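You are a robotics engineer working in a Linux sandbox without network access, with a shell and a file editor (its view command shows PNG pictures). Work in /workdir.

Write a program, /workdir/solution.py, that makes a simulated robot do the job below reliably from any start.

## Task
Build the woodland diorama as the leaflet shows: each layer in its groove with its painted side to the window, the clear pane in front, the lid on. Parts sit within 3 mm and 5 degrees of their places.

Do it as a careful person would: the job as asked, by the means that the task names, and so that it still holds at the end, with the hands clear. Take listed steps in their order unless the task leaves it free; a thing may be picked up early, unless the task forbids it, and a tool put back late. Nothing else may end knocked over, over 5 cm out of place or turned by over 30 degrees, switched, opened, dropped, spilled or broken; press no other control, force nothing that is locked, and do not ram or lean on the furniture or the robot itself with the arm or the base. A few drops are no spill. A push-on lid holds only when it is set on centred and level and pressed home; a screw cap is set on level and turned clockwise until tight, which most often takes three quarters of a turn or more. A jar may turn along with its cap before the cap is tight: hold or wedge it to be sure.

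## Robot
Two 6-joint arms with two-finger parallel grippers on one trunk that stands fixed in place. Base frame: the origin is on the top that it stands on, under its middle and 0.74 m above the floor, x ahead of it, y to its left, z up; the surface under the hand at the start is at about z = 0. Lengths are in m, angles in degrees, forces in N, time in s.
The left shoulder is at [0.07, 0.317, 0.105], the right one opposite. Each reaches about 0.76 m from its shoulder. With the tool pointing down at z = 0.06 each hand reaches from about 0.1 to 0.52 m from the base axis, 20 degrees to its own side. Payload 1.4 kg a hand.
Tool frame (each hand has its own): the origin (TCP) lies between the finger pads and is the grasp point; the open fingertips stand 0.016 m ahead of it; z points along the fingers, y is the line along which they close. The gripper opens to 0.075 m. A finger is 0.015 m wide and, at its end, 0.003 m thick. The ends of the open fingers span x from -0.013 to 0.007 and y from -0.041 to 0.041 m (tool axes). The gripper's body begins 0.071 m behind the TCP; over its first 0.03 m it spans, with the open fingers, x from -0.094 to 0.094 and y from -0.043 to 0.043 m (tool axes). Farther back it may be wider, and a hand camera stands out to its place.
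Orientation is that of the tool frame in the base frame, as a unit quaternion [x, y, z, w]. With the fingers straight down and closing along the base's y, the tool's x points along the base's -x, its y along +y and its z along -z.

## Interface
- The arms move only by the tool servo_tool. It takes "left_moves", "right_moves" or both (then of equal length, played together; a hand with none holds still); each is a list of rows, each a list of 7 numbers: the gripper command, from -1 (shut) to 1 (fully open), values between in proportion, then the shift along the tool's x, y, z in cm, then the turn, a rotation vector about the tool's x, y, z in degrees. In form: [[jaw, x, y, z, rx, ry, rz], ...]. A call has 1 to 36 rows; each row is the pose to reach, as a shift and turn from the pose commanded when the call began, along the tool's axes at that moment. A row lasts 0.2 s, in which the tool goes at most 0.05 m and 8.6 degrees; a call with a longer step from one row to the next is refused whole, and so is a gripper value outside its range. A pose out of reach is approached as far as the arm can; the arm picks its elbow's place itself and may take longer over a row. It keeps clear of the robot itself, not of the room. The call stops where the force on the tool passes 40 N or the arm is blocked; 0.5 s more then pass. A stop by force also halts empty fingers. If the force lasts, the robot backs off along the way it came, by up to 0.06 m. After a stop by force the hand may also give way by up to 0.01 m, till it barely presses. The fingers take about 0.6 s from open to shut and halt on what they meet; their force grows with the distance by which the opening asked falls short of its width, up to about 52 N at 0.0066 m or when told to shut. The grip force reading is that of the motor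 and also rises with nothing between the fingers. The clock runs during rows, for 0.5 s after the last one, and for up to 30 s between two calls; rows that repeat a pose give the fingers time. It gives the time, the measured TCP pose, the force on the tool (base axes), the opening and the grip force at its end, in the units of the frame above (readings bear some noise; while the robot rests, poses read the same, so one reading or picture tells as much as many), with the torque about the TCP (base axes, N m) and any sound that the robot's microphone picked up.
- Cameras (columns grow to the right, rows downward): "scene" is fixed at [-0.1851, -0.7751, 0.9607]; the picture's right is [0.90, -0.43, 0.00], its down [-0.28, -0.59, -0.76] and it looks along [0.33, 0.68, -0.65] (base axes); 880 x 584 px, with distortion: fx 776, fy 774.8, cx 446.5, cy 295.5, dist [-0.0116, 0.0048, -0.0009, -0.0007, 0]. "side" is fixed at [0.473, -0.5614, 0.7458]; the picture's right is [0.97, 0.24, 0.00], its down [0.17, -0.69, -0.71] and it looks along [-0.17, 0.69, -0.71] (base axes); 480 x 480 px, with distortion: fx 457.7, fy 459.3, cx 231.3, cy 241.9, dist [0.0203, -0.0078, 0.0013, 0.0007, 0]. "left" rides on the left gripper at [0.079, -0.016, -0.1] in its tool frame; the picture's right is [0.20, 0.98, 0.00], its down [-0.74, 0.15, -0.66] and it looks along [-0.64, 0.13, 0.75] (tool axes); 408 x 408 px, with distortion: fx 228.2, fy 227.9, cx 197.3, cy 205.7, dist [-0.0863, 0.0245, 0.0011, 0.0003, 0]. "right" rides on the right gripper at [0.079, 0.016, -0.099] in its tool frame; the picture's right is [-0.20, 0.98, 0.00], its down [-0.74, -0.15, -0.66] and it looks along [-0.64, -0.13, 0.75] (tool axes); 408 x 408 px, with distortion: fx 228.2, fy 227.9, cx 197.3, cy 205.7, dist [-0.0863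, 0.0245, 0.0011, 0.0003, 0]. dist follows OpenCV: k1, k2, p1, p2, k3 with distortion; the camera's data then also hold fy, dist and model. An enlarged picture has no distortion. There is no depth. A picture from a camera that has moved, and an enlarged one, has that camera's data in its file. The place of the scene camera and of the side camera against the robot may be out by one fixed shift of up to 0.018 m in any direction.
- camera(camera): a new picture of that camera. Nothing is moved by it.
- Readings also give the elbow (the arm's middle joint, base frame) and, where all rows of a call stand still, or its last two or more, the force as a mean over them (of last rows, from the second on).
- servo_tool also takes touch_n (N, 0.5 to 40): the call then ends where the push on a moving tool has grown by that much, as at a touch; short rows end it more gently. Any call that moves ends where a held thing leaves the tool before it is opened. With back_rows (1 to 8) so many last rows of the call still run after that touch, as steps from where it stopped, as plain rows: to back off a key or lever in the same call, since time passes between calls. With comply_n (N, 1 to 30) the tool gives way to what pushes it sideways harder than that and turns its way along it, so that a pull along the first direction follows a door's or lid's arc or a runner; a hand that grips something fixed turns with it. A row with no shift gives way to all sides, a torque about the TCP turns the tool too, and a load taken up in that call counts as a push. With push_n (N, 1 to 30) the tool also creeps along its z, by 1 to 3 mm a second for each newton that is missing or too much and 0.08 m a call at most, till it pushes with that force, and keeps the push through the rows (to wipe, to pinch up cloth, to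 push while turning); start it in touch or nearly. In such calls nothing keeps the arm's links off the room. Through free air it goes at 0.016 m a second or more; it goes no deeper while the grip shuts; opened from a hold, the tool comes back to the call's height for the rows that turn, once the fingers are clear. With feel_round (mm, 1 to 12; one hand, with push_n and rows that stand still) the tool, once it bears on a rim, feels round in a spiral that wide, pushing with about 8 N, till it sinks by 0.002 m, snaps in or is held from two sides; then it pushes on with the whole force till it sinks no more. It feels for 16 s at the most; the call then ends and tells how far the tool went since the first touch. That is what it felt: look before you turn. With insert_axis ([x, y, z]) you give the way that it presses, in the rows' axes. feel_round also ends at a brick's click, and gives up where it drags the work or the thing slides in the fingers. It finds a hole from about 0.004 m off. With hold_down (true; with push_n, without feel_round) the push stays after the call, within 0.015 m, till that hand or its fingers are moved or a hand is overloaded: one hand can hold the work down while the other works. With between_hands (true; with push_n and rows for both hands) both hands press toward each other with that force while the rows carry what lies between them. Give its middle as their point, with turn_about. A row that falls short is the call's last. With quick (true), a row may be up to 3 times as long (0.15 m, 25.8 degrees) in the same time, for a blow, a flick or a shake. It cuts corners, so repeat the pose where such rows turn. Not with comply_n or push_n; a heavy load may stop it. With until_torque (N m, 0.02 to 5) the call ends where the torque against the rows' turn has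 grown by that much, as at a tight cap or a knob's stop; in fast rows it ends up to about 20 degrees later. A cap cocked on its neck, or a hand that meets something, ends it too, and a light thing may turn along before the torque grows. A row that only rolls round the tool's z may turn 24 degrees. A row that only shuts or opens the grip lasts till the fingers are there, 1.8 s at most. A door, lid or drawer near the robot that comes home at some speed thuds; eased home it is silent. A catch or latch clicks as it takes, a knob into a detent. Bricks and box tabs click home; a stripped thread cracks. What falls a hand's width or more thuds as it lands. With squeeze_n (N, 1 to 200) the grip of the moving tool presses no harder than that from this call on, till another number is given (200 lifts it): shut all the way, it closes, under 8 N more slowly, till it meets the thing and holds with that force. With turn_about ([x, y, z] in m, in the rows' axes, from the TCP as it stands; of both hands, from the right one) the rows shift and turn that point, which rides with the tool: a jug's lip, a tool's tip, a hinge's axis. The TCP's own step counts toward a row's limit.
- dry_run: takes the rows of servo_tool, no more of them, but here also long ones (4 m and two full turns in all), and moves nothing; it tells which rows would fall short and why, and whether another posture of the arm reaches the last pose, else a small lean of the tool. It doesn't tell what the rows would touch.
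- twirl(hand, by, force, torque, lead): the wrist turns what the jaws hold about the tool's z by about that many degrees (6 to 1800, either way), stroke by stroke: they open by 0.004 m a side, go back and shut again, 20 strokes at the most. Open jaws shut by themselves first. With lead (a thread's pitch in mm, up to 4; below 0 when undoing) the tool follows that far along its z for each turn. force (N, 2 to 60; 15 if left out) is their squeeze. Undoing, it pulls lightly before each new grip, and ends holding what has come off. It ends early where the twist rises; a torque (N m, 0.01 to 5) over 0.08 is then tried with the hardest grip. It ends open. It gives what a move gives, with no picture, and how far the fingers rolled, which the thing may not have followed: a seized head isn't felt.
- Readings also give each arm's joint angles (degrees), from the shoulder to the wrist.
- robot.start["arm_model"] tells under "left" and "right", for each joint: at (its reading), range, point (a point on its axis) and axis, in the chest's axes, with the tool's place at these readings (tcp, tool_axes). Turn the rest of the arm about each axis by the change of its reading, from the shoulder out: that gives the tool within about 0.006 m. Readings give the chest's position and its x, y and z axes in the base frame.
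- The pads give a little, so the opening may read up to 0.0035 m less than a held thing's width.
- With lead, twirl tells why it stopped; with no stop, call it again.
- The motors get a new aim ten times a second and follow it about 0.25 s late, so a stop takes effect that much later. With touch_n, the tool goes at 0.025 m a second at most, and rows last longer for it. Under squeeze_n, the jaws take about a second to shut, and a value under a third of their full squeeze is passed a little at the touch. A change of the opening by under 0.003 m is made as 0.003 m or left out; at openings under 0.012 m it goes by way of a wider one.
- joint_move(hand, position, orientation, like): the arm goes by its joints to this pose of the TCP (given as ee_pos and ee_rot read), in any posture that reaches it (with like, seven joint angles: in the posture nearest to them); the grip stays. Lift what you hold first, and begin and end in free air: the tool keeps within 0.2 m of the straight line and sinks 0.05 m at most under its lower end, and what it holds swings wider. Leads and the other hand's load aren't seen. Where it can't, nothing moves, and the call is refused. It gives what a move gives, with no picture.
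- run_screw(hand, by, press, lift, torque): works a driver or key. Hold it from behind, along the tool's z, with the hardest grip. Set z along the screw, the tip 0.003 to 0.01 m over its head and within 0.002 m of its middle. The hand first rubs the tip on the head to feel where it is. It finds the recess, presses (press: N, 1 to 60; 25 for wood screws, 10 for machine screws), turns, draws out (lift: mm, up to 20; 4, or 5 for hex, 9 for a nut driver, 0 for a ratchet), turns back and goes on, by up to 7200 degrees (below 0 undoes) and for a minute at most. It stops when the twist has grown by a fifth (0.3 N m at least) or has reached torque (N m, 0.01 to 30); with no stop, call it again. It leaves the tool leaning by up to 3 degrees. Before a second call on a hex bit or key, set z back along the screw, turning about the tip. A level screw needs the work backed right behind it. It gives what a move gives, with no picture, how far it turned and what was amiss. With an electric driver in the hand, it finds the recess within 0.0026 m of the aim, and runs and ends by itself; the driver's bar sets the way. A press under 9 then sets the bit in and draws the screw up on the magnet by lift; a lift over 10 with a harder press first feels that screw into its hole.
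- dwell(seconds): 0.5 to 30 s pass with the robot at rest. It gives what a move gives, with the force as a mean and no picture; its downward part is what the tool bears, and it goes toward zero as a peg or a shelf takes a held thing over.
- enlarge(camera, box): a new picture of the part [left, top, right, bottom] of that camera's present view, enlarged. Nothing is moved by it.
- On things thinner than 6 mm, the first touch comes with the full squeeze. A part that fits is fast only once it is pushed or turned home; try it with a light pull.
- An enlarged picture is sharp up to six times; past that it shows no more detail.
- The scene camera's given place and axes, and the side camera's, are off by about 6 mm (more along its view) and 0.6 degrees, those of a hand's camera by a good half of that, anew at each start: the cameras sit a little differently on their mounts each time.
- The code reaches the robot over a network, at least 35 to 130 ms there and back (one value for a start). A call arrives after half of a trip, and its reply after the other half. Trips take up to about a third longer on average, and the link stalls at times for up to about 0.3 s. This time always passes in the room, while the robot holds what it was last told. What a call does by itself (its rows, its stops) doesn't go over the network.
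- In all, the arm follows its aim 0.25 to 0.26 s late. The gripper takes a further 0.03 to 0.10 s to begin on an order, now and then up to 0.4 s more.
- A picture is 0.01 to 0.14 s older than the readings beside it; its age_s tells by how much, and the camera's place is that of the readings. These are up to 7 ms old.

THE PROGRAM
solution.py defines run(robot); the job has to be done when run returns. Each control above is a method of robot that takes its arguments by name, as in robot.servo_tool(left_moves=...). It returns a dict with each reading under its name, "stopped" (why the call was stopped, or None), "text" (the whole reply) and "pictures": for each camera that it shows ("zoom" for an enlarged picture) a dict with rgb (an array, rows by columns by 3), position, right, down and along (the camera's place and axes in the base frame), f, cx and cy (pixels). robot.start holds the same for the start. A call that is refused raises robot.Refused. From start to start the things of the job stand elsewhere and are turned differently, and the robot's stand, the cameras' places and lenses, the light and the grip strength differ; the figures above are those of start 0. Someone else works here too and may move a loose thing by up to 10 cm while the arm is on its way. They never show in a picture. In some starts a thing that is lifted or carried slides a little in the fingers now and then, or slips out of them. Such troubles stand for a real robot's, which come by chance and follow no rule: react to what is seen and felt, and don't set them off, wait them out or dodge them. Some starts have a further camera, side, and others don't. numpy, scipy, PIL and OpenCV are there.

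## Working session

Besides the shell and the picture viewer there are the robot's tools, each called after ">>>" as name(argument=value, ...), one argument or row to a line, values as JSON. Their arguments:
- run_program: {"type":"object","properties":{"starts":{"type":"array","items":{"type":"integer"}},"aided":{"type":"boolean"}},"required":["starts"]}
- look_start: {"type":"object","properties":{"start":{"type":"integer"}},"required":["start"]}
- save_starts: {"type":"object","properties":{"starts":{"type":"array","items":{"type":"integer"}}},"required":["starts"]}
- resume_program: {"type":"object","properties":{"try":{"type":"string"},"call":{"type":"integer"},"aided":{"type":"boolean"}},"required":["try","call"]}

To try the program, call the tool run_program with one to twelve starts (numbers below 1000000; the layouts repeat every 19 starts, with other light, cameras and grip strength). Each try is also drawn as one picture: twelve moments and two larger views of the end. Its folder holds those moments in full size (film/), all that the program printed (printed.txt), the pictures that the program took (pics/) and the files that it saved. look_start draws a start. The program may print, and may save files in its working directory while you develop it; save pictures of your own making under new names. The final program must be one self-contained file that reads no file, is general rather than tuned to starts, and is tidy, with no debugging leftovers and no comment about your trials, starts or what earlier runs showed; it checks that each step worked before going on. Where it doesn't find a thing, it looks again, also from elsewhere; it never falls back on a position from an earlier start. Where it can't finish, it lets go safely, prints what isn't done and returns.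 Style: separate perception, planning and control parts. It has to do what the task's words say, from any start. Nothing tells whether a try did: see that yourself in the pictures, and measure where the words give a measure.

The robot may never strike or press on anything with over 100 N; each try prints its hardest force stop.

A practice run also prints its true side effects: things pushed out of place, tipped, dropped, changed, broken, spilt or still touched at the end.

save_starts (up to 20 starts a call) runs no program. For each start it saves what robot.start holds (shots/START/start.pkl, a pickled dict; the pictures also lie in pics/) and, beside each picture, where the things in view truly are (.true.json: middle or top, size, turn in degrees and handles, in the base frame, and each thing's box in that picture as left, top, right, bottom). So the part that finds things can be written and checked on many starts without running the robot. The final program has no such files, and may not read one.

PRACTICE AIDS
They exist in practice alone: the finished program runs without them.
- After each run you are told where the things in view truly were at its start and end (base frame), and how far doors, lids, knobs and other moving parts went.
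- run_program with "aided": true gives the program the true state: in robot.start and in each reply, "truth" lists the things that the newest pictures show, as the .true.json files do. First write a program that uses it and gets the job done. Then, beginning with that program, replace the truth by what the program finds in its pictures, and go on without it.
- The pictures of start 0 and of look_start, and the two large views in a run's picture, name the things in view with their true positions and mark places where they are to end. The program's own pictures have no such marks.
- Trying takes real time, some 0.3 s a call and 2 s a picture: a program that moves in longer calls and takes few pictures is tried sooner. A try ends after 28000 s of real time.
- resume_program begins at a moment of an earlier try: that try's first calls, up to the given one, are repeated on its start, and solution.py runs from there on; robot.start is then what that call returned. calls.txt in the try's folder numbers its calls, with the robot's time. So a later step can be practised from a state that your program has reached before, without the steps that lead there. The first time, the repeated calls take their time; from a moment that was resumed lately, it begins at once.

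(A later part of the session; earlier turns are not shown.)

```bash
cd /workdir; ls runs | tr '\n' ' '; echo; cat dev/x5.py; cat dev/resume.txt; cat dev/debug.py; cat dev/x4.py; du -sh runs; df -h . | tail -1
```

```text
002_start12 002_start18 003_start3 004_start12 004_start5 005_start15 006_start7 008_start3 009_start12 009_start3 010_start2 010_start3 011_start0 011_start2 012_start2 013_start100 013_start101 013_start102 013_start103 013_start104 013_start105 013_start95 013_start96 014_start106 014_start107 014_start108 014_start109 014_start110 014_start111 014_start112 014_start113 014_start116 014_start117 014_start121 014_start123 015_start16 016_start16 017_start1 017_start11 017_start13 017_start18 017_start5 017_start8 018_start0 018_start1 018_start10 018_start12 018_start14 018_start17 018_start2 018_start3 018_start5 018_start6 018_start7 018_start9 019_start0 019_start1 019_start2 019_start3 019_start5 019_start6 020_start0 021_start121 022_start5 023_start5 024_start190 024_start191 024_start192 024_start193 024_start195 024_start196 024_start197 024_start198 024_start199 024_start200 024_start201 024_start202 025_start193 025_start194 025_start198 025_start213 026_start194 026_start203 026_start204 026_start205 026_start206 026_start207 026_start208 026_start213 027_start194 027_start208 027_start209 027_start210 027_start211 027_start212 027_start214 027_start215 027_start216 027_start232 028_start217 028_start218 028_start219 028_start220 028_start221 028_start222 028_start223 028_start224 028_start225 028_start226 028_start227 028_start228 029_start218 029_start219 029_start224 029_start228 029_start229 029_start230 029_start231 029_start233 029_start234 029_start251 
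# goes on from the end of an earlier try (name in /workdir/dev/resume.txt)
class _Some(dict):
    def __iter__(s):
        import sys
        return iter(s.some) if sys._getframe(1).f_code.co_name=='build' else dict.__iter__(s)
SEATS=_Some(SEATS); ATTEMPTS=4
def _run(robot):
    r,*names=open('/workdir/dev/resume.txt').read().strip().split(',')
    j=_revive(robot,r); SEATS.some=names; j.scout.survey=lambda:None; inst=j.install
    def first(n): j.install=inst; raise Trouble('resumed')
    j.install=first
    try: j.build()
    except Hopeless as h: print('Gave up',h)
    j.finish()
022_start5,blue layer


# ---- debug harness (development only)
import pickle, time, traceback, builtins
np.set_printoptions(precision=1, suppress=True, linewidth=200)
_LOG=[]; _T0=time.time(); _J={'notes':[]}; _F=open('debug.txt','w')
def print(*a):
    builtins.print(*a,file=_F,flush=True)
    if str(a[0]).startswith(('Setback','Not done','Gave')): _J['notes'].append(str(a[0]).replace('Setback: ','').replace('the ','')[:60])
def _tw(m): return np.round(pose_to_twist(m)*[1000,1000,1000,57.3,57.3,57.3],1)+0.0
def _wrap(cls,name,after=None,before=None):
    f=getattr(cls,name,None)
    if f is None: return
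    def g(self,*a,**k):
        if before: before(self,*a,**k)
        r=f(self,*a,**k)
        if after: after(self,r,*a,**k)
        return r
    setattr(cls,name,g)
_views={}
def _fit(w,f,view,name,*a,**k):
    if not hasattr(view,'_d'): view._d=dict(camera=view.camera,cast=view.cast,jpg=cv2.imencode('.jpg',view.rgb,[1,92,cv2.IMWRITE_JPEG_SAMPLING_FACTOR,cv2.IMWRITE_JPEG_SAMPLING_FACTOR_444])[1],pose=view.pose,focal=view.focal,centre=view.centre,dist=view.dist)
    st=RANDOM.bit_generator.state
    c=w.sight(view,name).colour_match(f.pose) if f.count else []
    RANDOM.bit_generator.state=st
    print(f'    fit#{len(_LOG)} {view.camera} {name} {f.score:.2f} n{f.count} c{np.mean(c) if len(c) else -1:.2f}/{len(c)}',_tw(inverse(w.in_camera(view.camera,name)())@f.pose))
    _LOG.append(dict(view=view._d,name=name,fit=tuple(f),world=_snap(w),call=_J['n']))
def _snap(w): return dict(mean=w.mean.copy(),cov=w.cov.astype(np.float32),places=dict(w.places),things={k:tuple(v) for k,v in w.things.items()},missing=set(w.missing),motors=dict(w.motors),opening=dict(w.opening),mounts=w.mounts)
_wrap(World,'fit',_fit)
_wrap(Job,'__init__',lambda j,r,*a:_J.update(j=j))
_ALL=[c for c in list(globals().values()) if isinstance(c,type) and c.__name__ in('Job','Scout','Hands','Builder')]
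for _c in _ALL:
  for _n in ('survey','pick','seat','hand_over','take_stock','press_home','locate','set_down','lift_case','find_standing','check_seated','find_fallen','find_in_fingers','search_site','pick_up','finish'):
    _wrap(_c,_n,before=lambda j,*a,_n=_n,**k:print(f'{_n} {[x for x in a if isinstance(x,str)]} t={j.arms.readings["time_s"]} real={time.time()-_T0:.0f} call={_J["n"]}'))
  _wrap(_c,'watch',lambda j,r,name,*a,**k:print('  off seat',_tw(inverse(SEATS.get(name,np.eye(4)))@j.world.relative(name,'case')),'in hand',_tw(twist_to_pose(j.world.value(name)))))
  def _grip(j,r,hand,name):
    t=j.world.relative(hand,name); print('  grip',hand,'pinch',apply(t,[0,0,PINCH])*1000,'z',t[:3,2].round(2).tolist(),'w',j.arms.readings[hand+'_width'],j.arms.readings[hand+'_grasp_force'])
  _wrap(_c,'close_on',_grip)
  _wrap(_c,'check_seated',lambda j,r,name:(print('  SEATED',name,_tw(inverse(SEATS[name])@j.world.relative(name,'case')))))
  _wrap(_c,'survey',lambda j,r:[print('  ',n,t.parent,_tw(j.world.relative(n,t.parent))) for n,t in j.world.things.items()])
_fp=find_part; _FINDS=[]
def _vd(view): return dict(camera=view.camera,cast=view.cast,jpg=cv2.imencode('.png',view.rgb)[1],pose=view.pose,focal=view.focal,centre=view.centre,dist=view.dist)
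def find_part(name,G,prior):
    r=_fp(name,G,prior); print(f'  FIND#{len(_FINDS)}',name,type(prior).__name__,len(G),f'score {r[1]:.2f} middle',apply(r[0],FALLEN_MODELS[name].middle)*1000,'y',r[0][:3,1].round(2).tolist(),'z',r[0][:3,2].round(2).tolist(),*([_tw(inverse(prior.last)@r[0])] if hasattr(prior,'last') else []))
    _FINDS.append(dict(name=name,found=r,site=prior.site,last=getattr(prior,'last',None),glimpses=[(_vd(v),_snap(x)) for v,x in G])); pickle.dump(_FINDS,open('finds.pkl','wb')); return r
_pr=plan_rescue
def plan_rescue(w,n,*a):
    r=_pr(w,n,*a); print('  RESCUE',f'{r.cost:.1f} {r.hand} open{r.opening} tip{np.round(apply(r.held,(0,0,FINGERTIP))*1000).astype(int)} pitch{gap(r.way[-1],r.held)[1]:.0f} p{r.press*1000:.0f} lift{np.round(r.lift*100).astype(int)}'); return r
_wrap(Eyes,'tell_lookalikes_apart',lambda e,r:print('  INSPECT',_tw(inverse(_J['p'])@e.world.pose('case'))),lambda e:_J.update(p=e.world.pose('case')))
_pc=plan_case_lift
def plan_case_lift(w):
    r=_pc(w); print('  RESCUE case',f'{r.cost:.1f} {r.hand} tip{np.round(apply(r.held,(0,0,FINGERTIP))*1000).astype(int)} pitch{gap(r.way[-1],r.held)[1]:.0f}'); return r
_wrap(Arms,'settle',lambda s,r,*a,**k:print(f'  settled {r*1000:.1f} in',_J['n']-_J['s']),lambda *a,**k:_J.update(s=_J['n']))
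class _Spy:
    def __init__(s,r): s._r=r; _J['n']=0; _J['calls']=[]
    def __getattr__(s,n):
        f=getattr(s._r,n)
        if n in('start','Refused'): return f
        def g(**k):
            z=f(**k); _J['n']+=1
            for h in [h for h in HANDS if h+'_moves' in k]:
                a=_J['j'].arms; row=np.array(k[h+'_moves'][-1]); aim=a.aim[h]@twist_to_pose(np.r_[row[1:4]/100,np.radians(row[4:])])
                print(f'      call{_J["n"]} {h} rows{len(k[h+"_moves"])} lag',solve_joints(h,aim)-solve_joints(h,read_pose(z,h)),f'strain {gap(aim,read_pose(z,h))[0]*1000:.1f}','F',z[h+'_ft_force'],'w',z[h+'_width'],z['stopped'] or '')
                extra=[l for l in z['text'].split('\n') if not l.startswith(('left_','right_','chest','time_s','truth')) and l.strip() and 'joints allow' not in l]
                if extra: print('      TEXT',' / '.join(extra)[:400])
                _J['calls'].append((k,aim,{a:b for a,b in z.items() if a not in('pictures','text')},_J['n']))
            if z.get('truth') and z.get('pictures'): _J.setdefault('truth',[]).append((_J['n'],z['truth']))
            return z
        return g
_run=run
def _revive(robot,name):
    """A Job in the state in which an earlier try ended."""
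    import glob
    L=pickle.load(open(glob.glob(f'/workdir/runs/{name}/log.pkl')[0],'rb')); now=robot.start
    robot.start=L['start']; j=Job(robot); w=j.world; s=L['end']; _J['start']=L['start']
    w.mean=s['mean'].copy(); w.cov=s['cov'].astype(float); w.places=dict(s['places']); w.things={k:Thing(*v) for k,v in s['things'].items()}; w.motors=dict(s['motors']); w.opening=dict(s['opening']); w.missing=set(s['missing'])
    a=j.arms
    if 'arms' in L: a.aim,a.jaw=L['arms']
    else:
        for k,_,z,n in L['calls']:
            h='left' if 'left_moves' in k else 'right'; row=np.array(k[h+'_moves'][-1]); a.aim[h]=a.aim[h]@twist_to_pose(np.r_[row[1:4]/100,np.radians(row[4:])]); a.jaw[h]=row[0]
            if z['stopped']: a.aim={h:read_pose(z,h) for h in HANDS}
    a.readings=now if 'left_ee_pos' in now else L['calls'][-1][2]; w.note_readings(a.readings)
    j.done=[n for n in SEATS if w.things.get(n) and w.things[n].parent=='case']
    return j
def run(robot):
    try: _run(_Spy(robot))
    except Exception as e: print(traceback.format_exc()[-900:]); _J['notes'].append('EXC '+repr(e)[:100])
    w=_J['j'].world
    for h in HANDS: print(h,*[f'{k} {np.round(w.value((h,k)),2).tolist()}' for k in ('offset','sag','slack')],_tw(twist_to_pose(w.value((h,'mount')))))
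    pickle.dump(dict(log=_LOG,calls=_J['calls'],truth=_J.get('truth'),end=_snap(w),arms=(_J['j'].arms.aim,_J['j'].arms.jaw),start=_J.get('start') or dict(robot.start)),open('log.pkl','wb'))
    builtins.print(f'done={len(_J["j"].done)} real={time.time()-_T0:.0f} cpu={time.process_time():.0f} calls={_J["n"]}',' | '.join(_J['notes'])[-500:])
# practice: parts are let go in mid-carry, and the job has to recover
_rg=np.random.default_rng(int(time.time()*1e6)%2**32); _D={'left':None,'todo':set()}
_send=Arms.send
def _dropping(a,A,**k):
    hand,aims=list(A.items())[0]
    if _D['left'] is not None and a.world.riders(hand):
        if _D['left']<len(aims):
            n=_D['left']; _D['left']=None; aims=list(aims[max(0,n-30):n+2]); aims+=aims[-1:]*2
            tw=pose_to_twist(inverse(a.aim[hand])@np.array(aims)); jaw=np.full(len(aims),-1.); jaw[-5:]=.3 if 'lid' in a.world.riders(hand) else -.3
            a.readings=a.robot.servo_tool(**{hand+'_moves':np.c_[jaw,100*tw[:,:3],np.degrees(tw[:,3:])].tolist()}); a.aim[hand]=aims[-1]
            if a.readings['stopped']: a.aim_at_readings()
            a.open_to(hand,.07); a.open_to(hand,0); raise Trouble('DROP '+a.world.riders(hand)[0][:4])
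        _D['left']-=len(aims)
    return _send(a,A,**k)
Arms.send=_dropping
def _arm(h,r,n):
    if n in _D['todo']: _D['todo'].discard(n); _D['left']=int(_rg.integers(3,9))
_wrap(Hands,'pick',_arm)
class _Some(dict):
    some=None
    def __iter__(s):
        import sys
        return iter(s.some) if sys._getframe(1).f_code.co_name=='build' else dict.__iter__(s)
SEATS=_Some(SEATS); _c=set(map(str,_rg.choice(list(SEATS),3,replace=False))); SEATS.some=[n for n in SEATS if n in _c]; _D['todo']=_c; ATTEMPTS=5
9.6G	runs
/dev/vda        252G   12G   70G  14% /
```

View /workdir/start0/pics/000_scene.png

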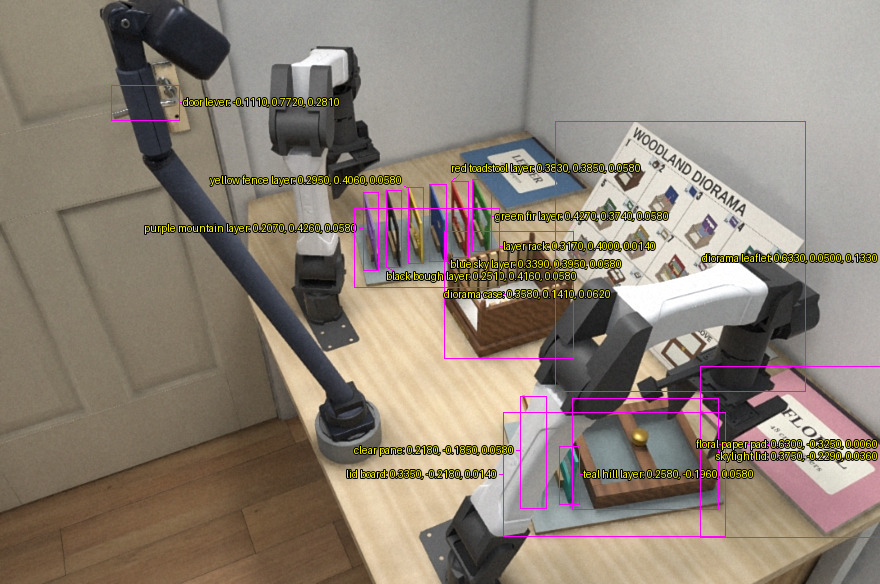

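```bash
cd /workdir; ls runs/023_start5; grep -v "fit#" runs/023_start5/debug.txt | cut -c1-190 | head -90; ls runs/023_start5/pics | tail -30
```

```text
calls.txt
debug.txt
film
film.png
finds.pkl
log.pkl
pics
printed.txt
solution.py
Setback: resumed.
take_stock ['blue layer'] t=203.6 real=141 call=0
find_fallen ['blue layer'] t=203.6 real=141 call=0
      call1 right rows13 lag [ 0.2 -0.1 -0.1  0.6 -0.8 -0.2] strain 2.6 F [-0.8, 0.7, -0.5] w 0.0 
      call2 right rows2 lag [ 0.2 -0.1 -0.1  0.6 -0.8 -0.2] strain 2.6 F [-0.5, 0.2, -1.4] w 0.0 
      call3 left rows16 lag [-0.3 -0.4  0.3 -0.6  1.1 -0.5] strain 1.9 F [0.5, -0.6, 0.7] w 0.0201 
      call4 left rows2 lag [-0.1  0.1 -0.4 -0.1  0.6 -0.3] strain 2.6 F [0.4, 0.1, 1.5] w 0.0 
search_site ['blue layer'] t=212.8 real=147 call=4
      call5 right rows15 lag [-0.2  0.1 -0.1  0.6  0.6  0.4] strain 1.9 F [1.8, 1.1, 0.6] w 0.0 
      call7 left rows24 lag [-0.2  0.1 -0.2  0.7  0.6  0.5] strain 1.8 F [0.8, 0.0, -0.4] w 0.0 
  FIND#0 blue layer OnGround 4 score 0.28 middle [248.2 -16.3   7.4] y [-0.03, 0.07, -1.0] z [0.55, 0.84, 0.04]
      call11 right rows31 lag [ 0.   0.4 -0.2 -0.4 -0.8 -0.2] strain 3.2 F [-0.1, 1.0, 0.5] w 0.0 
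      call13 left rows36 lag [ 0.   0.3 -0.3  0.5 -0.7 -0.6] strain 1.5 F [-1.3, 0.0, 0.4] w 0.0 
      call14 left rows1 lag [-0.   0.1 -0.1  0.2 -0.7 -0.6] strain 1.5 F [-1.3, -0.7, -0.3] w 0.0 
  FIND#1 blue layer OnGround 8 score 0.30 middle [248.  -16.8   6.7] y [-0.01, 0.05, -1.0] z [0.54, 0.84, 0.04]
  RESCUE 13.3 left open0.024 tip[18  0 95] pitch62 p0 lift[-2 -4 12]
pick_up ['blue layer'] t=247.0 real=205 call=19
      call20 left rows2 lag [-0.   0.1 -0.3  0.3 -0.4 -0.4] strain 2.0 F [1.0, 0.2, 1.1] w 0.0239 
      call21 left rows20 lag [-0.1  0.4 -0.5 -0.1  0.6  0.5] strain 3.2 F [-1.6, 1.9, -0.6] w 0.0239 
      call24 left rows7 lag [-0.1  0.8 -0.9  0.3 -0.1 -0.5] strain 2.8 F [0.2, 0.1, -0.1] w 0.0239 
      call27 left rows3 lag [-0.1  0.6 -0.8  0.7  0.  -0.3] strain 0.9 F [-2.3, 1.6, -0.2] w 0.0239 
      call28 left rows3 lag [-0.1  0.5 -0.7  0.7  0.1 -0.3] strain 0.7 F [-2.4, 1.6, -0.2] w 0.0239 
  settled 1.2 in 2
      call29 left rows8 lag [ 0.   0.1  0.3 -0.6 -0.  -0.3] strain 2.2 F [0.5, -0.2, 1.1] w 0.0239 
      call30 left rows3 lag [ 0.   0.3  0.2 -0.4  0.  -0.1] strain 2.8 F [4.5, 0.0, 6.9] w 0.0239 
  settled 1.4 in 1
      call31 left rows2 lag [ 0.2  0.3 -0.1 -0.2  0.5  0.1] strain 3.6 F [-2.7, 2.0, 2.4] w 0.0 
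      call32 left rows2 lag [ 0.1  0.3 -0.1 -0.3  0.6  0.1] strain 3.9 F [-1.9, 2.4, 1.0] w 0.0239 
      call33 left rows8 lag [ 0.3  0.2 -0.6  0.8  0.3  0.8] strain 3.6 F [-0.5, -0.2, -1.2] w 0.0239 
Setback: the fingers missed the blue layer.
take_stock ['blue layer'] t=282.0 real=223 call=33
find_fallen ['blue layer'] t=282.0 real=223 call=33
      call34 right rows23 lag [ 0.1 -0.2  0.1  0.4  0.4  0.7] strain 3.2 F [-0.6, 0.8, -1.1] w 0.0 
      call35 right rows2 lag [ 0.2 -0.  -0.2  0.6  0.2  0.7] strain 3.0 F [0.9, 0.0, 1.8] w 0.0 
      call36 left rows16 lag [-0.  -0.3  0.3 -0.8  0.4  0.1] strain 2.4 F [1.3, 0.3, -0.1] w 0.0239 
      call37 left rows2 lag [-0.2 -0.2  0.3 -0.6  0.7 -0. ] strain 1.7 F [-0.6, 0.4, -0.8] w 0.0 
search_site ['blue layer'] t=293.2 real=234 call=37
      call38 right rows19 lag [-0.   0.1 -0.1  0.5  0.7  0.7] strain 1.7 F [0.3, 0.2, 2.3] w 0.0 
      call40 left rows16 lag [-0.1  0.1 -0.2  0.5 -0.6 -0.3] strain 3.1 F [0.8, 1.0, 0.2] w 0.0 
  FIND#2 blue layer OnGround 4 score 0.31 middle [237.9 -28.8   6.2] y [-0.02, 0.04, -1.0] z [0.55, 0.84, 0.03]
      call44 right rows18 lag [ 0.2 -0.2  0.3 -0.7 -0.5 -0.2] strain 1.6 F [-0.1, 1.2, 1.5] w 0.0 
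      call46 left rows11 lag [-0.1  0.7 -0.7 -0.5 -0.7 -0.6] strain 3.8 F [-1.5, -0.8, -0.5] w 0.0 
  FIND#3 blue layer OnGround 8 score 0.31 middle [237.7 -28.5   6.5] y [-0.02, 0.06, -1.0] z [0.55, 0.83, 0.04]
  RESCUE 26.5 left open0.024 tip[-37   0  95] pitch61 p0 lift[0 0 6]
pick_up ['blue layer'] t=317.8 real=288 call=51
      call52 left rows2 lag [-0.   0.5 -0.3 -0.7 -0.7 -0.5] strain 2.8 F [-1.6, -0.8, -0.6] w 0.0239 
      call53 left rows22 lag [-0.1  0.6 -0.5  0.6  0.4  0.4] strain 1.8 F [-2.2, 2.6, 0.1] w 0.0239 
      call56 left rows7 lag [-0.1  0.1 -0.4 -0.2 -0.5 -0.5] strain 3.5 F [1.4, -1.9, 0.5] w 0.0239 
      call59 left rows3 lag [-0.   0.2 -0.4 -0.1 -0.6 -0.5] strain 3.4 F [-1.0, 1.4, -0.5] w 0.0239 
  settled 0.3 in 1
      call60 left rows8 lag [-0.4 -0.1  0.2 -1.  -1.  -0.9] strain 6.0 F [5.9, 0.6, 5.4] w 0.0239 
      call61 left rows3 lag [-0.5  0.5 -0.4 -0.6 -1.5 -1. ] strain 8.1 F [7.5, 1.8, 7.7] w 0.0239 
      call62 left rows3 lag [-0.1  0.3 -0.1 -0.6 -0.7 -0.4] strain 3.6 F [-1.9, 2.4, 1.7] w 0.0239 
      call63 left rows3 lag [-0.1  0.3 -0.2 -0.4 -0.4 -0.1] strain 2.9 F [1.9, -1.5, 0.4] w 0.0239 
      call64 left rows3 lag [-0.1  0.3 -0.2 -0.2 -0.1  0.3] strain 1.9 F [-0.9, 2.4, 2.1] w 0.0239 
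  settled 2.7 in 4
      call65 left rows2 lag [-0.2  0.3 -0.6  0.1 -0.1  0.2] strain 2.2 F [-0.8, 0.2, 0.6] w 0.0 
      call66 left rows2 lag [-0.1  0.3 -0.5  0.1  1.2  0.2] strain 3.7 F [-1.1, 0.2, 0.5] w 0.0239 
      call67 left rows9 lag [ 0.   0.3 -0.   0.3  0.5  0.5] strain 2.8 F [-2.1, 1.8, -1.0] w 0.0239 
Setback: the fingers missed the blue layer.
take_stock ['blue layer'] t=356.6 real=306 call=67
find_fallen ['blue layer'] t=356.6 real=306 call=67
      call68 right rows15 lag [-0.   0.5 -0.5  0.5  0.5 -0.5] strain 0.9 F [-1.8, 0.7, -3.3] w 0.0 
      call69 right rows2 lag [ 0.1  0.5 -0.5  0.5  0.3 -0.3] strain 0.9 F [-0.4, 1.2, -0.9] w 0.0 
      call70 left rows19 lag [-0.5  0.2  0.1 -0.6  0.6 -0.5] strain 3.1 F [-0.3, -0.7, 1.9] w 0.0239 
      call71 left rows2 lag [-0.6  0.   0.2 -0.5  0.7 -0.7] strain 2.2 F [-0.5, -0.3, -2.6] w 0.0 
search_site ['blue layer'] t=366.7 real=312 call=71
      call72 right rows29 lag [ 0.2 -0.   0.2  0.5 -0.5 -0.3] strain 2.1 F [-0.4, 1.0, 0.2] w 0.0 
      call74 left rows19 lag [-0.3  0.2  0.1 -0.5 -0.6 -0.6] strain 2.7 F [0.7, 0.0, 1.3] w 0.0 
  FIND#4 blue layer OnGround 4 score 0.28 middle [230.2 -40.9   3. ] y [0.0, -0.01, -1.0] z [0.47, 0.88, -0.01]
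      call78 right rows30 lag [ 0.3  0.4 -0.5 -0.1  0.1  0.7] strain 3.7 F [-0.8, 0.4, 1.0] w 0.0 
  FIND#5 blue layer OnGround 8 score 0.29 middle [230.8 -40.7   2.9] y [-0.01, 0.01, -1.0] z [0.47, 0.88, 0.01]
      call85 left rows2 lag [-0.3  0.1 -0.1 -0.4 -0.4 -0.5] strain 2.6 F [0.2, 0.4, 0.4] w 0.0 
      call86 left rows19 lag [-0.2 -0.2  0.1 -0.1  0.6  0.4] strain 1.2 F [0.6, -0.5, 0.4] w 0.0 
      call87 right rows2 lag [ 0.2  0.4 -0.6  0.   0.2  0.7] strain 3.7 F [-0.1, 0.1, -0.7] w 0.0 
      call88 right rows16 lag [ 0.2 -0.1 -0.   0.6  0.2 -0.2] strain 3.0 F [0.1, 0.1, 0.1] w 0.0 
      call89 left rows16 lag [-0.2  0.7 -0.4  0.  -0.  -0.4] strain 3.1 F [0.4, -0.3, -0.4] w 0.0 
      call90 right rows28 lag [-0.1  0.2 -0.1 -0.4 -0.4 -0.3] strain 2.2 F [-0.7, -1.9, -0.4] w 0.0 
      call93 left rows7 lag [-0.1  0.6 -0.2 -0.3 -0.1 -0.3] strain 3.3 F [0.0, 0.5, 0.0] w 0.0 
      call94 right rows7 lag [ 0.   0.   0.1 -0.3  0.2 -0.3] strain 1.1 F [-0.6, -0.8, 0.4] w 0.0 
      call97 left rows3 lag [-0.1  0.2 -0.1 -0.3 -0.2 -0.5] strain 2.5 F [-1.6, 2.0, -0.1] w 0.0 
      call98 left rows3 lag [-0.1 -0.   0.  -0.4 -0.4 -0.4] strain 2.3 F [0.9, -1.4, 0.9] w 0.0 
      call99 left rows3 lag [ 0.  -0.1 -0.  -0.2 -0.4 -0.3] strain 1.9 F [-0.8, 1.1, -0.6] w 0.0 
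  settled 1.4 in 3
  settled 0.5 in 0
      call100 left rows36 lag [ 0.1  0.1 -0.5  0.6 -0.4  0.1] strain 1.9 F [-0.1, 1.1, -1.7] w 0.0 
      call100 right rows36 lag [ 0.4  0.3 -0.   0.7 -1.   0.8] strain 2.3 F [1.3, -0.6, -0.9] w 0.0 
      call101 left rows36 lag [ 0.3  0.3 -0.1 -0.6 -0.1  0.5] strain 3.7 F [0.6, -2.1, 0.3] w 0.0 
      call101 right rows36 lag [-0.1  0.3  0.3 -1.  -0.5 -0.4] strain 3.8 F [-0.4, -0.1, 1.3] w 0.0 
      call102 left rows16 lag [ 0.1  0.4 -0.5  0.5  0.4  0.2] strain 1.8 F [0.0, 0.4, -1.0] w 0.0 
320_zoom.json
320_zoom.png
328_zoom.json
328_zoom.png
329_zoom.json
329_zoom.png
332_zoom.json
332_zoom.png
333_zoom.json
333_zoom.png
345_zoom.json
345_zoom.png
347_zoom.json
347_zoom.png
348_zoom.json
348_zoom.png
349_zoom.json
349_zoom.png
351_zoom.json
351_zoom.png
353_zoom.json
353_zoom.png
354_zoom.json
354_zoom.png
355_zoom.json
355_zoom.png
356_zoom.json
356_zoom.png
358_zoom.json
358_zoom.png
```

```bash
cd /workdir; grep -v "fit#" runs/023_start5/debug.txt | cut -c1-150 | tail -n +91 | grep -v "call" | head -40; tail -3 runs/023_start5/calls.txt | cut -c1-200; wc -l runs/023_start5/calls.txt; cat dev/xlib.py; cat src/j_scout.py
```

```text
  FIND#6 blue layer OnGround 4 score 0.25 middle [231.7 -40.1   3.2] y [-0.02, 0.02, -1.0] z [0.47, 0.88, 0.01]
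  FIND#7 blue layer OnGround 8 score 0.24 middle [231.  -39.8   2.8] y [0.01, 0.01, -1.0] z [0.47, 0.88, 0.01]
  settled 0.9 in 0
  settled 0.9 in 1
  FIND#8 blue layer OnGround 4 score 0.26 middle [231.3 -40.    3. ] y [-0.02, -0.01, -1.0] z [0.47, 0.88, -0.02]
  FIND#9 blue layer OnGround 8 score 0.24 middle [231.7 -39.2   2.3] y [-0.01, -0.01, -1.0] z [0.47, 0.88, -0.01]
  settled 1.1 in 1
  settled 0.7 in 0
  FIND#10 blue layer OnGround 4 score 0.26 middle [232.7 -38.9   2.4] y [-0.0, -0.0, -1.0] z [0.47, 0.88, -0.01]
  FIND#11 blue layer OnGround 8 score 0.28 middle [232.3 -38.4   2.6] y [-0.02, 0.01, -1.0] z [0.47, 0.88, 0.0]
  settled 1.3 in 1
  settled 1.2 in 1
  FIND#12 blue layer OnGround 4 score 0.36 middle [232.9 -37.    4.2] y [-0.03, -0.04, -1.0] z [0.47, 0.88, -0.05]
  FIND#13 blue layer OnGround 8 score 0.32 middle [233.3 -36.8   2.8] y [-0.02, 0.01, -1.0] z [0.48, 0.88, -0.0]
Setback: the fingers cannot get at the blue layer.
Gave up the blue layer could not be put in place
left offset [1.39, -0.64, -0.64, 0.54, -1.17, 1.31] sag [0.0, 0.1, 0.15, 0.28, 0.14, 0.01] slack [0.0, 0.17, -0.01, 0.17, 0.02, 0.07] [-2.1  3.1  2.9 
right offset [0.05, 0.08, -0.86, -0.46, 0.66, -0.55] sag [0.0, 0.04, 0.21, 0.0, 0.23, 0.03] slack [0.0, 0.14, -0.01, -0.02, -0.2, 0.34] [-3.5  2.4  2.
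311 823.5 s enlarge
312 829.2 s servo_tool
313 833.0 s servo_tool
313 runs/023_start5/calls.txt
def best_tool(w,h,tools,opening,without):
    sp=Space(w,h,opening,without); best=None
    for T in tools:
        q=solve_joints(h,shift(z=[.008,.04])@T); m=min(sp.margin(q).min(),15)+1000*min(sp.clearance(q).min(),.005)
        if best is None or m>best[0]: best=(m,T)
    print('best tool',best[0]); return best[1]
def down(p,yaw,tilt=0): return pose(p)@turn('z',yaw)@turn('y',180+tilt)@shift(z=-FINGERTIP)
_shots=[]
def shot(j,cam,n=None):
    v=j.eyes.close_up(cam,[n]) if n else j.eyes.whole(cam); _shots.append(cv2.resize(v.rgb,(int(v.rgb.shape[1]*300/v.rgb.shape[0]),300),interpolation=cv2.INTER_AREA))
    W=max(s.shape[1] for s in _shots); ims=[np.pad(s,((0,0),(0,W-s.shape[1]),(0,0))) for s in _shots]; c=4 if W<350 else 3; ims+=[ims[0]*0]*(-len(ims)%c)
    cv2.imwrite('/workdir/v/x.png',np.vstack([np.hstack(ims[i:i+c]) for i in range(0,len(ims),c)])[:,:,::-1]); cv2.imwrite('x.png',np.vstack([np.hstack(ims[i:i+c]) for i in range(0,len(ims),c)])[:,:,::-1])


# ======================================================================
# Control: taking the cameras to where they can see things
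# ======================================================================

FAINTEST_FIND = 0.03


def hands_by_nearness(point):
    return HANDS if point[1] > 0 else HANDS[::-1]


class Scout:
    def __init__(self, world, eyes, arms):
        self.world, self.eyes, self.arms = world, eyes, arms

    def cameras(self, first):
        return [first, OTHER[first], *self.eyes.fixed]

    def survey(self):
        """Find everything, learn how the arms are bent, and tell the layers apart."""
        world, eyes = self.world, self.eyes
        for camera in eyes.fixed:
            eyes.take_in(world.cameras[camera])
        for hand in HANDS:
            above = solve_joints(hand, shift(z=0.025) @ world.pose(hand))
            self.arms.follow({hand: [above, raised(above[0])]}, BRISK)
        self.overview()
        self.find_the_rest()
        glimpses = [glimpse for hand in HANDS for glimpse in self.calibrate(hand)]
        for camera, name in product(eyes.fixed, SLOTS):
            if eyes.marks_in_view(camera, name) > 4 * FEWEST_MARKS:
                view = eyes.close_up(camera, [name] + world.riders(name))
                if eyes.measure(view, name):
                    glimpses.append(eyes.glimpse(view))
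        eyes.name_layers(glimpses)

    def overview(self):
        for camera in self.eyes.fixed:
            self.eyes.take_in(self.eyes.whole(camera))

    def scan(self, hand, patch, way):
        """Search a patch of the room with a hand's camera, from about some direction."""
        with suppress(NoWay):
            self.arms.travel(hand, viewpoint(self.world, hand, patch, lambda ways: 2 * ways @ way))
        self.eyes.take_in(self.eyes.whole(hand))

    def find_the_rest(self):
        """Let the hands' cameras search for what the fixed ones have not shown."""
        world = self.world
        for y, hand in product((0.2, 0.45, 0.0), HANDS):
            if world.missing:
                self.scan(hand, corners((0.2, 0.45), both(0.1), (0, 0.1)) + (0, SIDE[hand] * y, 0), UP)
        if world.missing == {"case"}:
            world.put("case", None, between_stands(world), ON_TABLE)
            self.find_fallen("case")
        if world.missing:
            raise Trouble("not found: " + ", ".join(world.missing))
        for hand in HANDS:
            if "leaflet" not in world.things:
                self.scan(hand, corners((0.5, 0.65), both(0.25), (0, 0.25)) + (0, world.middle("case")[1], 0), (-0.8, 0, 0.6))

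    def calibrate(self, hand):
        """Show a hand's camera the case and a stand, anew if they do not agree on how the arm is bent. Gives its glimpses."""
        world, eyes = self.world, self.eyes
        for attempt, slant in enumerate((0.8, 0.4, 1.1)):
            if attempt:
                self.arms.park(hand)
                world.forget_bend(hand)
                self.overview()
            glimpses, agreed = [], True
            for name in "case", max(SLOTS, key=lambda stand: SIDE[hand] * world.pose(stand)[1, 3]):
                self.point_camera(hand, name, slant)
                view = eyes.whole(hand)
                agreed &= name not in eyes.take_in(view, name)
                glimpses.append(eyes.glimpse(view))
            if agreed:
                break
        return glimpses

    def point_camera(self, hand, name, slant=0.8):
        """Look at a thing from its front and from above. A hand that holds something only gets out of the way."""
        world = self.world
        if world.riders(hand):
            return self.arms.park(hand)
        wanted = unit(UP - slant * world.pose(name)[:3, 1])
        points = np.concatenate([world.outline(part) for part in [name] + world.riders(name)])
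        with suppress(NoWay):
            self.arms.travel(hand, viewpoint(world, hand, points, lambda ways: 3 * ways @ wanted))

    def post_watcher(self, hand, name, tool, postures=()):
        """Put the other hand out of the way, where its camera will see the part go into the case."""
        world = self.world
        entry = world.pose("case") @ SEATS[name] @ shift(z=handling_of(name).seating[-3][0])
        points = np.r_[apply(entry, MODELS[name].bounds), world.outline("case")[1::2]]
        track, front = seating_track(world, hand, name, tool), -entry[:3, 1]
        postures = [*postures, *(() if track is None else solve_joints(hand, track[[-1, 0, -3]]))]
        self.arms.travel(OTHER[hand], viewpoint(world, OTHER[hand], points,
                                                lambda ways: 3 * (ways @ front).clip(None, 0.65), postures))

    def confirm(self, names, first_camera, wanted=1):
        for name, seen in zip(names, self.eyes.look(names, self.cameras(first_camera), wanted)):
            if not seen:
                raise Trouble(f"the {name} is not where it was expected")

    def watch(self, name, first_camera, beside=(), wanted=2):
        """Measure a held part, which may have slid in the fingers, and the things beside it."""
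        self.world.doubt_grip(name)
        self.confirm([*beside, name], first_camera, wanted)

    def views_of(self, name):
        """Pictures from the cameras as they stand, then from elsewhere."""
        eyes, hands = self.eyes, hands_by_nearness(self.world.middle(name))
        yield from map(eyes.whole, [*eyes.fixed, *hands])
        for slant, hand in product((0.8, 0.1), hands):
            self.point_camera(hand, name, slant)
            yield from map(eyes.whole, [hand, *eyes.fixed])

    def in_place(self, name):
        """Whether the case or a stand is about where it was; None if no camera can tell."""
        self.world.doubt(name, NUDGED)
        cameras = self.cameras(hands_by_nearness(self.world.middle(name))[0])
        return self.eyes.look([name], cameras, fewest_marks=5 * FEWEST_MARKS)[0]

    def locate(self, name):
        """Make sure where the case or a stand is, and search for it if it was moved."""
        if not self.in_place(name):
            self.find_standing(name)
        self.world.missing.discard(name)

    def find_standing(self, name):
        self.world.missing.add(name)
        if not any(self.eyes.search(view, name) for view in self.views_of(name)):
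            raise Trouble(f"the {name} is not to be found")

    def inspect_case(self):
        """Whenever the case has been found anew, make sure of its front and of its grooves."""
        if "case" not in self.world.inspected:
            for hand in sorted(HANDS, key=lambda hand: not self.world.riders(hand)):
                self.point_camera(hand, "case")
            self.eyes.tell_lookalikes_apart()

    def find_in_fingers(self, name, hand):
        """Show a held part to the other hand's camera, and find out how it hangs."""
        world, eyes, arms, other = self.world, self.eyes, self.arms, OTHER[hand]
        arms.park(other)
        arms.travel(hand, showing_posture(world, hand, name))
        glimpses, face = [], world.pose(name)[:3, 1]
        for slant in 0.9, 0.6:
            with suppress(NoWay):
                arms.travel(other, viewpoint(world, other, world.outline(name),
                                             lambda ways: -6 * np.abs(np.abs(ways @ face) - slant)))
            glimpses += [eyes.glimpse(eyes.enlarged(camera, world.middle(name) + corners(*[both(0.08)] * 3)))
                         for camera in self.cameras(other)[:1 if glimpses else None]]
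        found = find_part(name, glimpses, InFingers(world.pose(name), apply(world.pose(hand), PINCH * UP)))[0]
        world.put(name, hand, inverse(world.pose(hand)) @ found, ROUGHLY)
        self.confirm([name], other, 3)

    def look_round(self, site, reach, earlier):
        """Glimpses of a place from directions that differ from each other and from those of earlier glimpses."""
        world, eyes, glimpses = self.world, self.eyes, []
        patch = np.r_[site + corners(*[(-reach, 0, reach)] * 2, [0]), site + corners(both(0.05), both(0.05), [0.07])]
        near, far = hands_by_nearness(site)
        for step, hand in enumerate([near, far if abs(site[1]) < 0.3 else near]):
            used = unit([seen.camera_pose(view.camera)[:3, 3] - site for view, seen in earlier + glimpses
                         if view.camera in HANDS] + [-UP])
            with suppress(NoWay):
                self.arms.travel(hand, viewpoint(
                    world, hand, patch, lambda ways: 6 * ways[:, 2].clip(None, 0.8) - 8 * (ways @ used.T).max(1).clip(0.7),
                    distance=0.17 + 1.5 * reach))
            for camera in [hand, *eyes.fixed][:None if step else 1]:
                view = eyes.enlarged(camera, site + 1.3 * (patch - site))
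                eyes.take_in(view)
                glimpses.append(eyes.glimpse(view))
        return glimpses

    def search_site(self, name, site):
        """Look at a site from afar, then closely at whatever seems to be the part. Gives its pose, or None."""
        glimpses, aim = self.look_round(site, 0.18, []), np.full(3, np.inf)
        for _ in range(4):
            found, score = find_part(name, glimpses, OnGround(FALLEN_MODELS[name], self.world.bodies(name), site))
            middle = apply(found, FALLEN_MODELS[name].middle)
            if np.linalg.norm(middle - aim) < 0.04:
                return found if score > FAINTEST_FIND else None
            glimpses, aim = glimpses[:4] + glimpses[4:][-4:] + self.look_round(middle, 0.08, glimpses), middle
        return None

    def find_fallen(self, name):
        """Search for a part round the place where it was last, then over the rest of the table."""
        world, site = self.world, self.world.middle(name) * (1, 1, 0)
        for hand in hands_by_nearness(site):
            self.arms.park(hand)
            self.arms.open_to(hand, 0.0)
        others = sorted(corners((0.1, 0.35), (-0.45, -0.15, 0.15, 0.45), [0]), key=lambda other: np.linalg.norm(other - site))
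        with world.lacking(name):
            finds = (self.search_site(name, place) for place in [site, *others])
            found = next((find for find in finds if find is not None), None)
        if found is None:
            raise Hopeless(f"the {name} has fallen out of sight")
        if name in EITHER_WAY_ROUND and found[:3, 0] @ world.pose("case")[:3, 0] < 0:
            found = found @ turn("z", 180)
        if name == "case" and upright(found):
            world.put(name, None, on_table(*found[:2, 3], heading(found)), ON_TABLE / 3)
        else:
            world.put(name, None, found, ROUGHLY)
        self.confirm([name], hands_by_nearness(world.middle(name))[0], 2)
```

```bash
cd /workdir; cat src/g_eyes.py | head -80; sed -n 1,60p src/b_kin.py
```

```text
# ======================================================================
# Perception: taking pictures and learning from them
# ======================================================================

GOOD_FIT, FEWEST_MARKS = 0.52, 25
STANDING = ("case", "rack", "board", "leaflet")


class Eyes:
    def __init__(self, robot, world):
        self.robot, self.world = robot, world
        self.fixed = [camera for camera in world.cameras if camera not in HANDS]
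        for camera in self.fixed:
            world.cameras[camera] = View(camera, robot.start["pictures"][camera], self.colour_cast(camera))

    def colour_cast(self, camera):
        """The tint that a fixed camera gives to the robot's white arms."""
        view = self.world.cameras[camera]
        links = np.concatenate([self.world.robot_balls(hand) for hand in HANDS])
        pixels = view.pixels(apply(inverse(view.pose), links[links[:, 3] > 0.04, :3]))
        colours = sample(cv2.blur(view.smooth, (5, 5)), pixels[view.holds(pixels)])
        white = colours[(colours.max(1) < 250) & (colours.min(1) > np.maximum(110, 0.8 * colours.max(1)))]
        return np.median(white / white.mean(1, keepdims=True), 0) if len(white) > 2 else 1.0

    def whole(self, camera):
        return View(camera, self.robot.camera(camera=camera)["pictures"][camera], self.world.cameras[camera].cast)

    def close_up(self, camera, names):
        return self.enlarged(camera, np.concatenate([apply(self.world.pose(name), MODELS[name].points) for name in names]))

    def enlarged(self, camera, points):
        view = self.world.cameras[camera]
        pixels = view.pixels(apply(inverse(self.world.camera_pose(camera)), points))
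        pixels = pixels[view.holds(pixels)] if view.holds(pixels).any() else np.array([(0, 0), view.size])
        low, high = pixels.min(0) - 14, pixels.max(0) + 14
        half = view.size / 2 * np.clip(((high - low) / view.size).max(), 1 / 5, 1)
        middle = np.clip((low + high) / 2, half, view.size - half)
        reply = self.robot.enlarge(camera=camera, box=np.r_[middle - half, middle + half].round().astype(int).tolist())
        return View(camera, reply["pictures"]["zoom"], view.cast)

    def marks_in_view(self, camera, name):
        sight = self.world.sight(self.world.cameras[camera], name)
        return 2 * len(sight.borders(self.world.in_camera(camera, name)(), every=2)[0])

    def measure(self, view, name, fewest_marks=FEWEST_MARKS):
        """Learn from a view. True if the thing shows where expected, False if not, None if it is hidden."""
        fit = self.world.fit(view, name)
        if fit.count < fewest_marks:
            return None
        if fit.score > GOOD_FIT:
            self.world.learn(self.world.in_camera(view.camera, name), fit)
        return bool(fit.score > GOOD_FIT)

    def look(self, names, cameras, wanted=1, fewest_marks=FEWEST_MARKS):
        """Look with one camera after another until each thing was seen often enough.

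        Gives for each thing whether it is where expected, or None if no camera could tell.
        """
        verdicts = {name: [] for name in names}
        for camera in cameras:
            lacking = [name for name in names if sum(verdicts[name]) < wanted]
            if any(self.marks_in_view(camera, name) >= fewest_marks for name in lacking):
                view = self.close_up(camera, names)
                for name in names:
                    verdict = self.measure(view, name, fewest_marks)
                    verdicts[name] += [] if verdict is None else [verdict]
        return [any(found) if found else None for found in verdicts.values()]

    def search(self, view, name):
        """Search a whole picture for a thing that stands on the table, with what rides on it."""
        trial = self.world.fork()
        if name not in trial.things:
            trial.put(name, None, np.eye(4), ON_TABLE)
            for slot in UNKNOWN_LAYERS:
                if slot[0] == name:
                    trial.put(slot, name, UNKNOWN_LAYERS[slot], IN_SLOT)
            if name == "board":
                trial.put("lid", name, LID_ON_BOARD, ON_TABLE / 3)


# ======================================================================
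# The arms. Joints: swivel, shoulder, elbow, wrist pitch, yaw and roll.
# ======================================================================

HANDS = ("left", "right")
OTHER = {"left": "right", "right": "left"}
SIDE = {"left": 1, "right": -1}
ARM_FOOT = {hand: np.array([0.06, SIDE[hand] * 0.3, 0.105]) for hand in HANDS}
SHOULDER_OUT, UPPER_ARM, FOREARM, FOREARM_RISE, WRIST_LINK = 0.02, 0.264, 0.245, 0.06, 0.074
WRIST_IN_TOOL = np.array([-0.044, 0.0, -0.1663])
LINKS = (shift(x=SHOULDER_OUT), shift(z=UPPER_ARM), shift(x=FOREARM, z=FOREARM_RISE), shift(x=WRIST_LINK),
         turn("y", 90) @ pose(-WRIST_IN_TOOL))
JOINT_LOW = np.array([-148.0, -88, 2, -88, -88, -118])
JOINT_HIGH = np.array([148.0, 118, 175, 88, 88, 118])
FULL_OPENING, FINGERTIP, PINCH = 0.075, 0.016, 0.008


def arm_frames(hand, joints):
    """Poses of the shoulder, the elbow, the wrist's two bends and the tool."""
    q = np.moveaxis(np.asarray(joints, float), -1, 0)
    shoulder = pose(ARM_FOOT[hand]) @ turn("z", q[0]) @ LINKS[0] @ turn("y", q[1])
    elbow = shoulder @ LINKS[1] @ turn("y", q[2] - 90)
    pitch = elbow @ LINKS[2] @ turn("y", q[3])
    yaw = pitch @ LINKS[3] @ turn("z", q[4])
    return shoulder, elbow, pitch, yaw, yaw @ turn("x", q[5]) @ LINKS[4]


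def tool_pose(hand, joints):
    return arm_frames(hand, joints)[-1]


def solve_joints(hand, tool):
    """Joint angles for a tool pose, whatever their limits; beyond its length the arm is stretched."""
    x, y, z = np.moveaxis(apply(tool, WRIST_IN_TOOL) - ARM_FOOT[hand], -1, 0)
    swivel = np.degrees(np.arctan2(y, x))
    local = turn("z", -swivel) @ tool
    pitch = np.arctan2(-local[..., 2, 2], local[..., 0, 2])
    yaw = np.degrees(np.arcsin(local[..., 1, 2].clip(-1, 1)))
    rest = turn("z", -yaw) @ turn("y", -np.degrees(pitch)) @ local
    roll = np.degrees(np.arctan2(rest[..., 2, 1], rest[..., 1, 1]))
    out, height = np.hypot(x, y) - SHOULDER_OUT - WRIST_LINK * np.cos(pitch), z + WRIST_LINK * np.sin(pitch)
    span, fore = np.hypot(out, height), np.hypot(FOREARM, FOREARM_RISE)
    at_shoulder = np.arccos(np.clip((UPPER_ARM ** 2 + span ** 2 - fore ** 2) / (2 * UPPER_ARM * span), -1, 1))
    at_elbow = np.arccos(np.clip((UPPER_ARM ** 2 + fore ** 2 - span ** 2) / (2 * UPPER_ARM * fore), -1, 1))
    shoulder = np.degrees(np.arctan2(out, height) - at_shoulder)
    elbow = 180 + np.degrees(np.arctan2(FOREARM_RISE, FOREARM) - at_elbow)
    return np.stack([swivel, shoulder, elbow, np.degrees(pitch) - shoulder - elbow + 90, yaw, roll], -1)


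def joint_margin(joints):
    """Degrees left to the nearest joint limit or singular posture."""
    shoulder, fore, wrist = np.moveaxis(np.radians(np.cumsum(joints[..., 1:4], -1)), -1, 0)
    wrist_out = (SHOULDER_OUT + UPPER_ARM * np.sin(shoulder) + FOREARM * np.sin(fore)
                 - FOREARM_RISE * np.cos(fore) + WRIST_LINK * np.sin(wrist))
    singular = np.min([joints[..., 2] - 28, 80 - np.abs(joints[..., 4]), (wrist_out - 0.06) * 300], 0)
    return np.minimum(np.minimum(joints - JOINT_LOW, JOINT_HIGH - joints).min(-1), singular)
```

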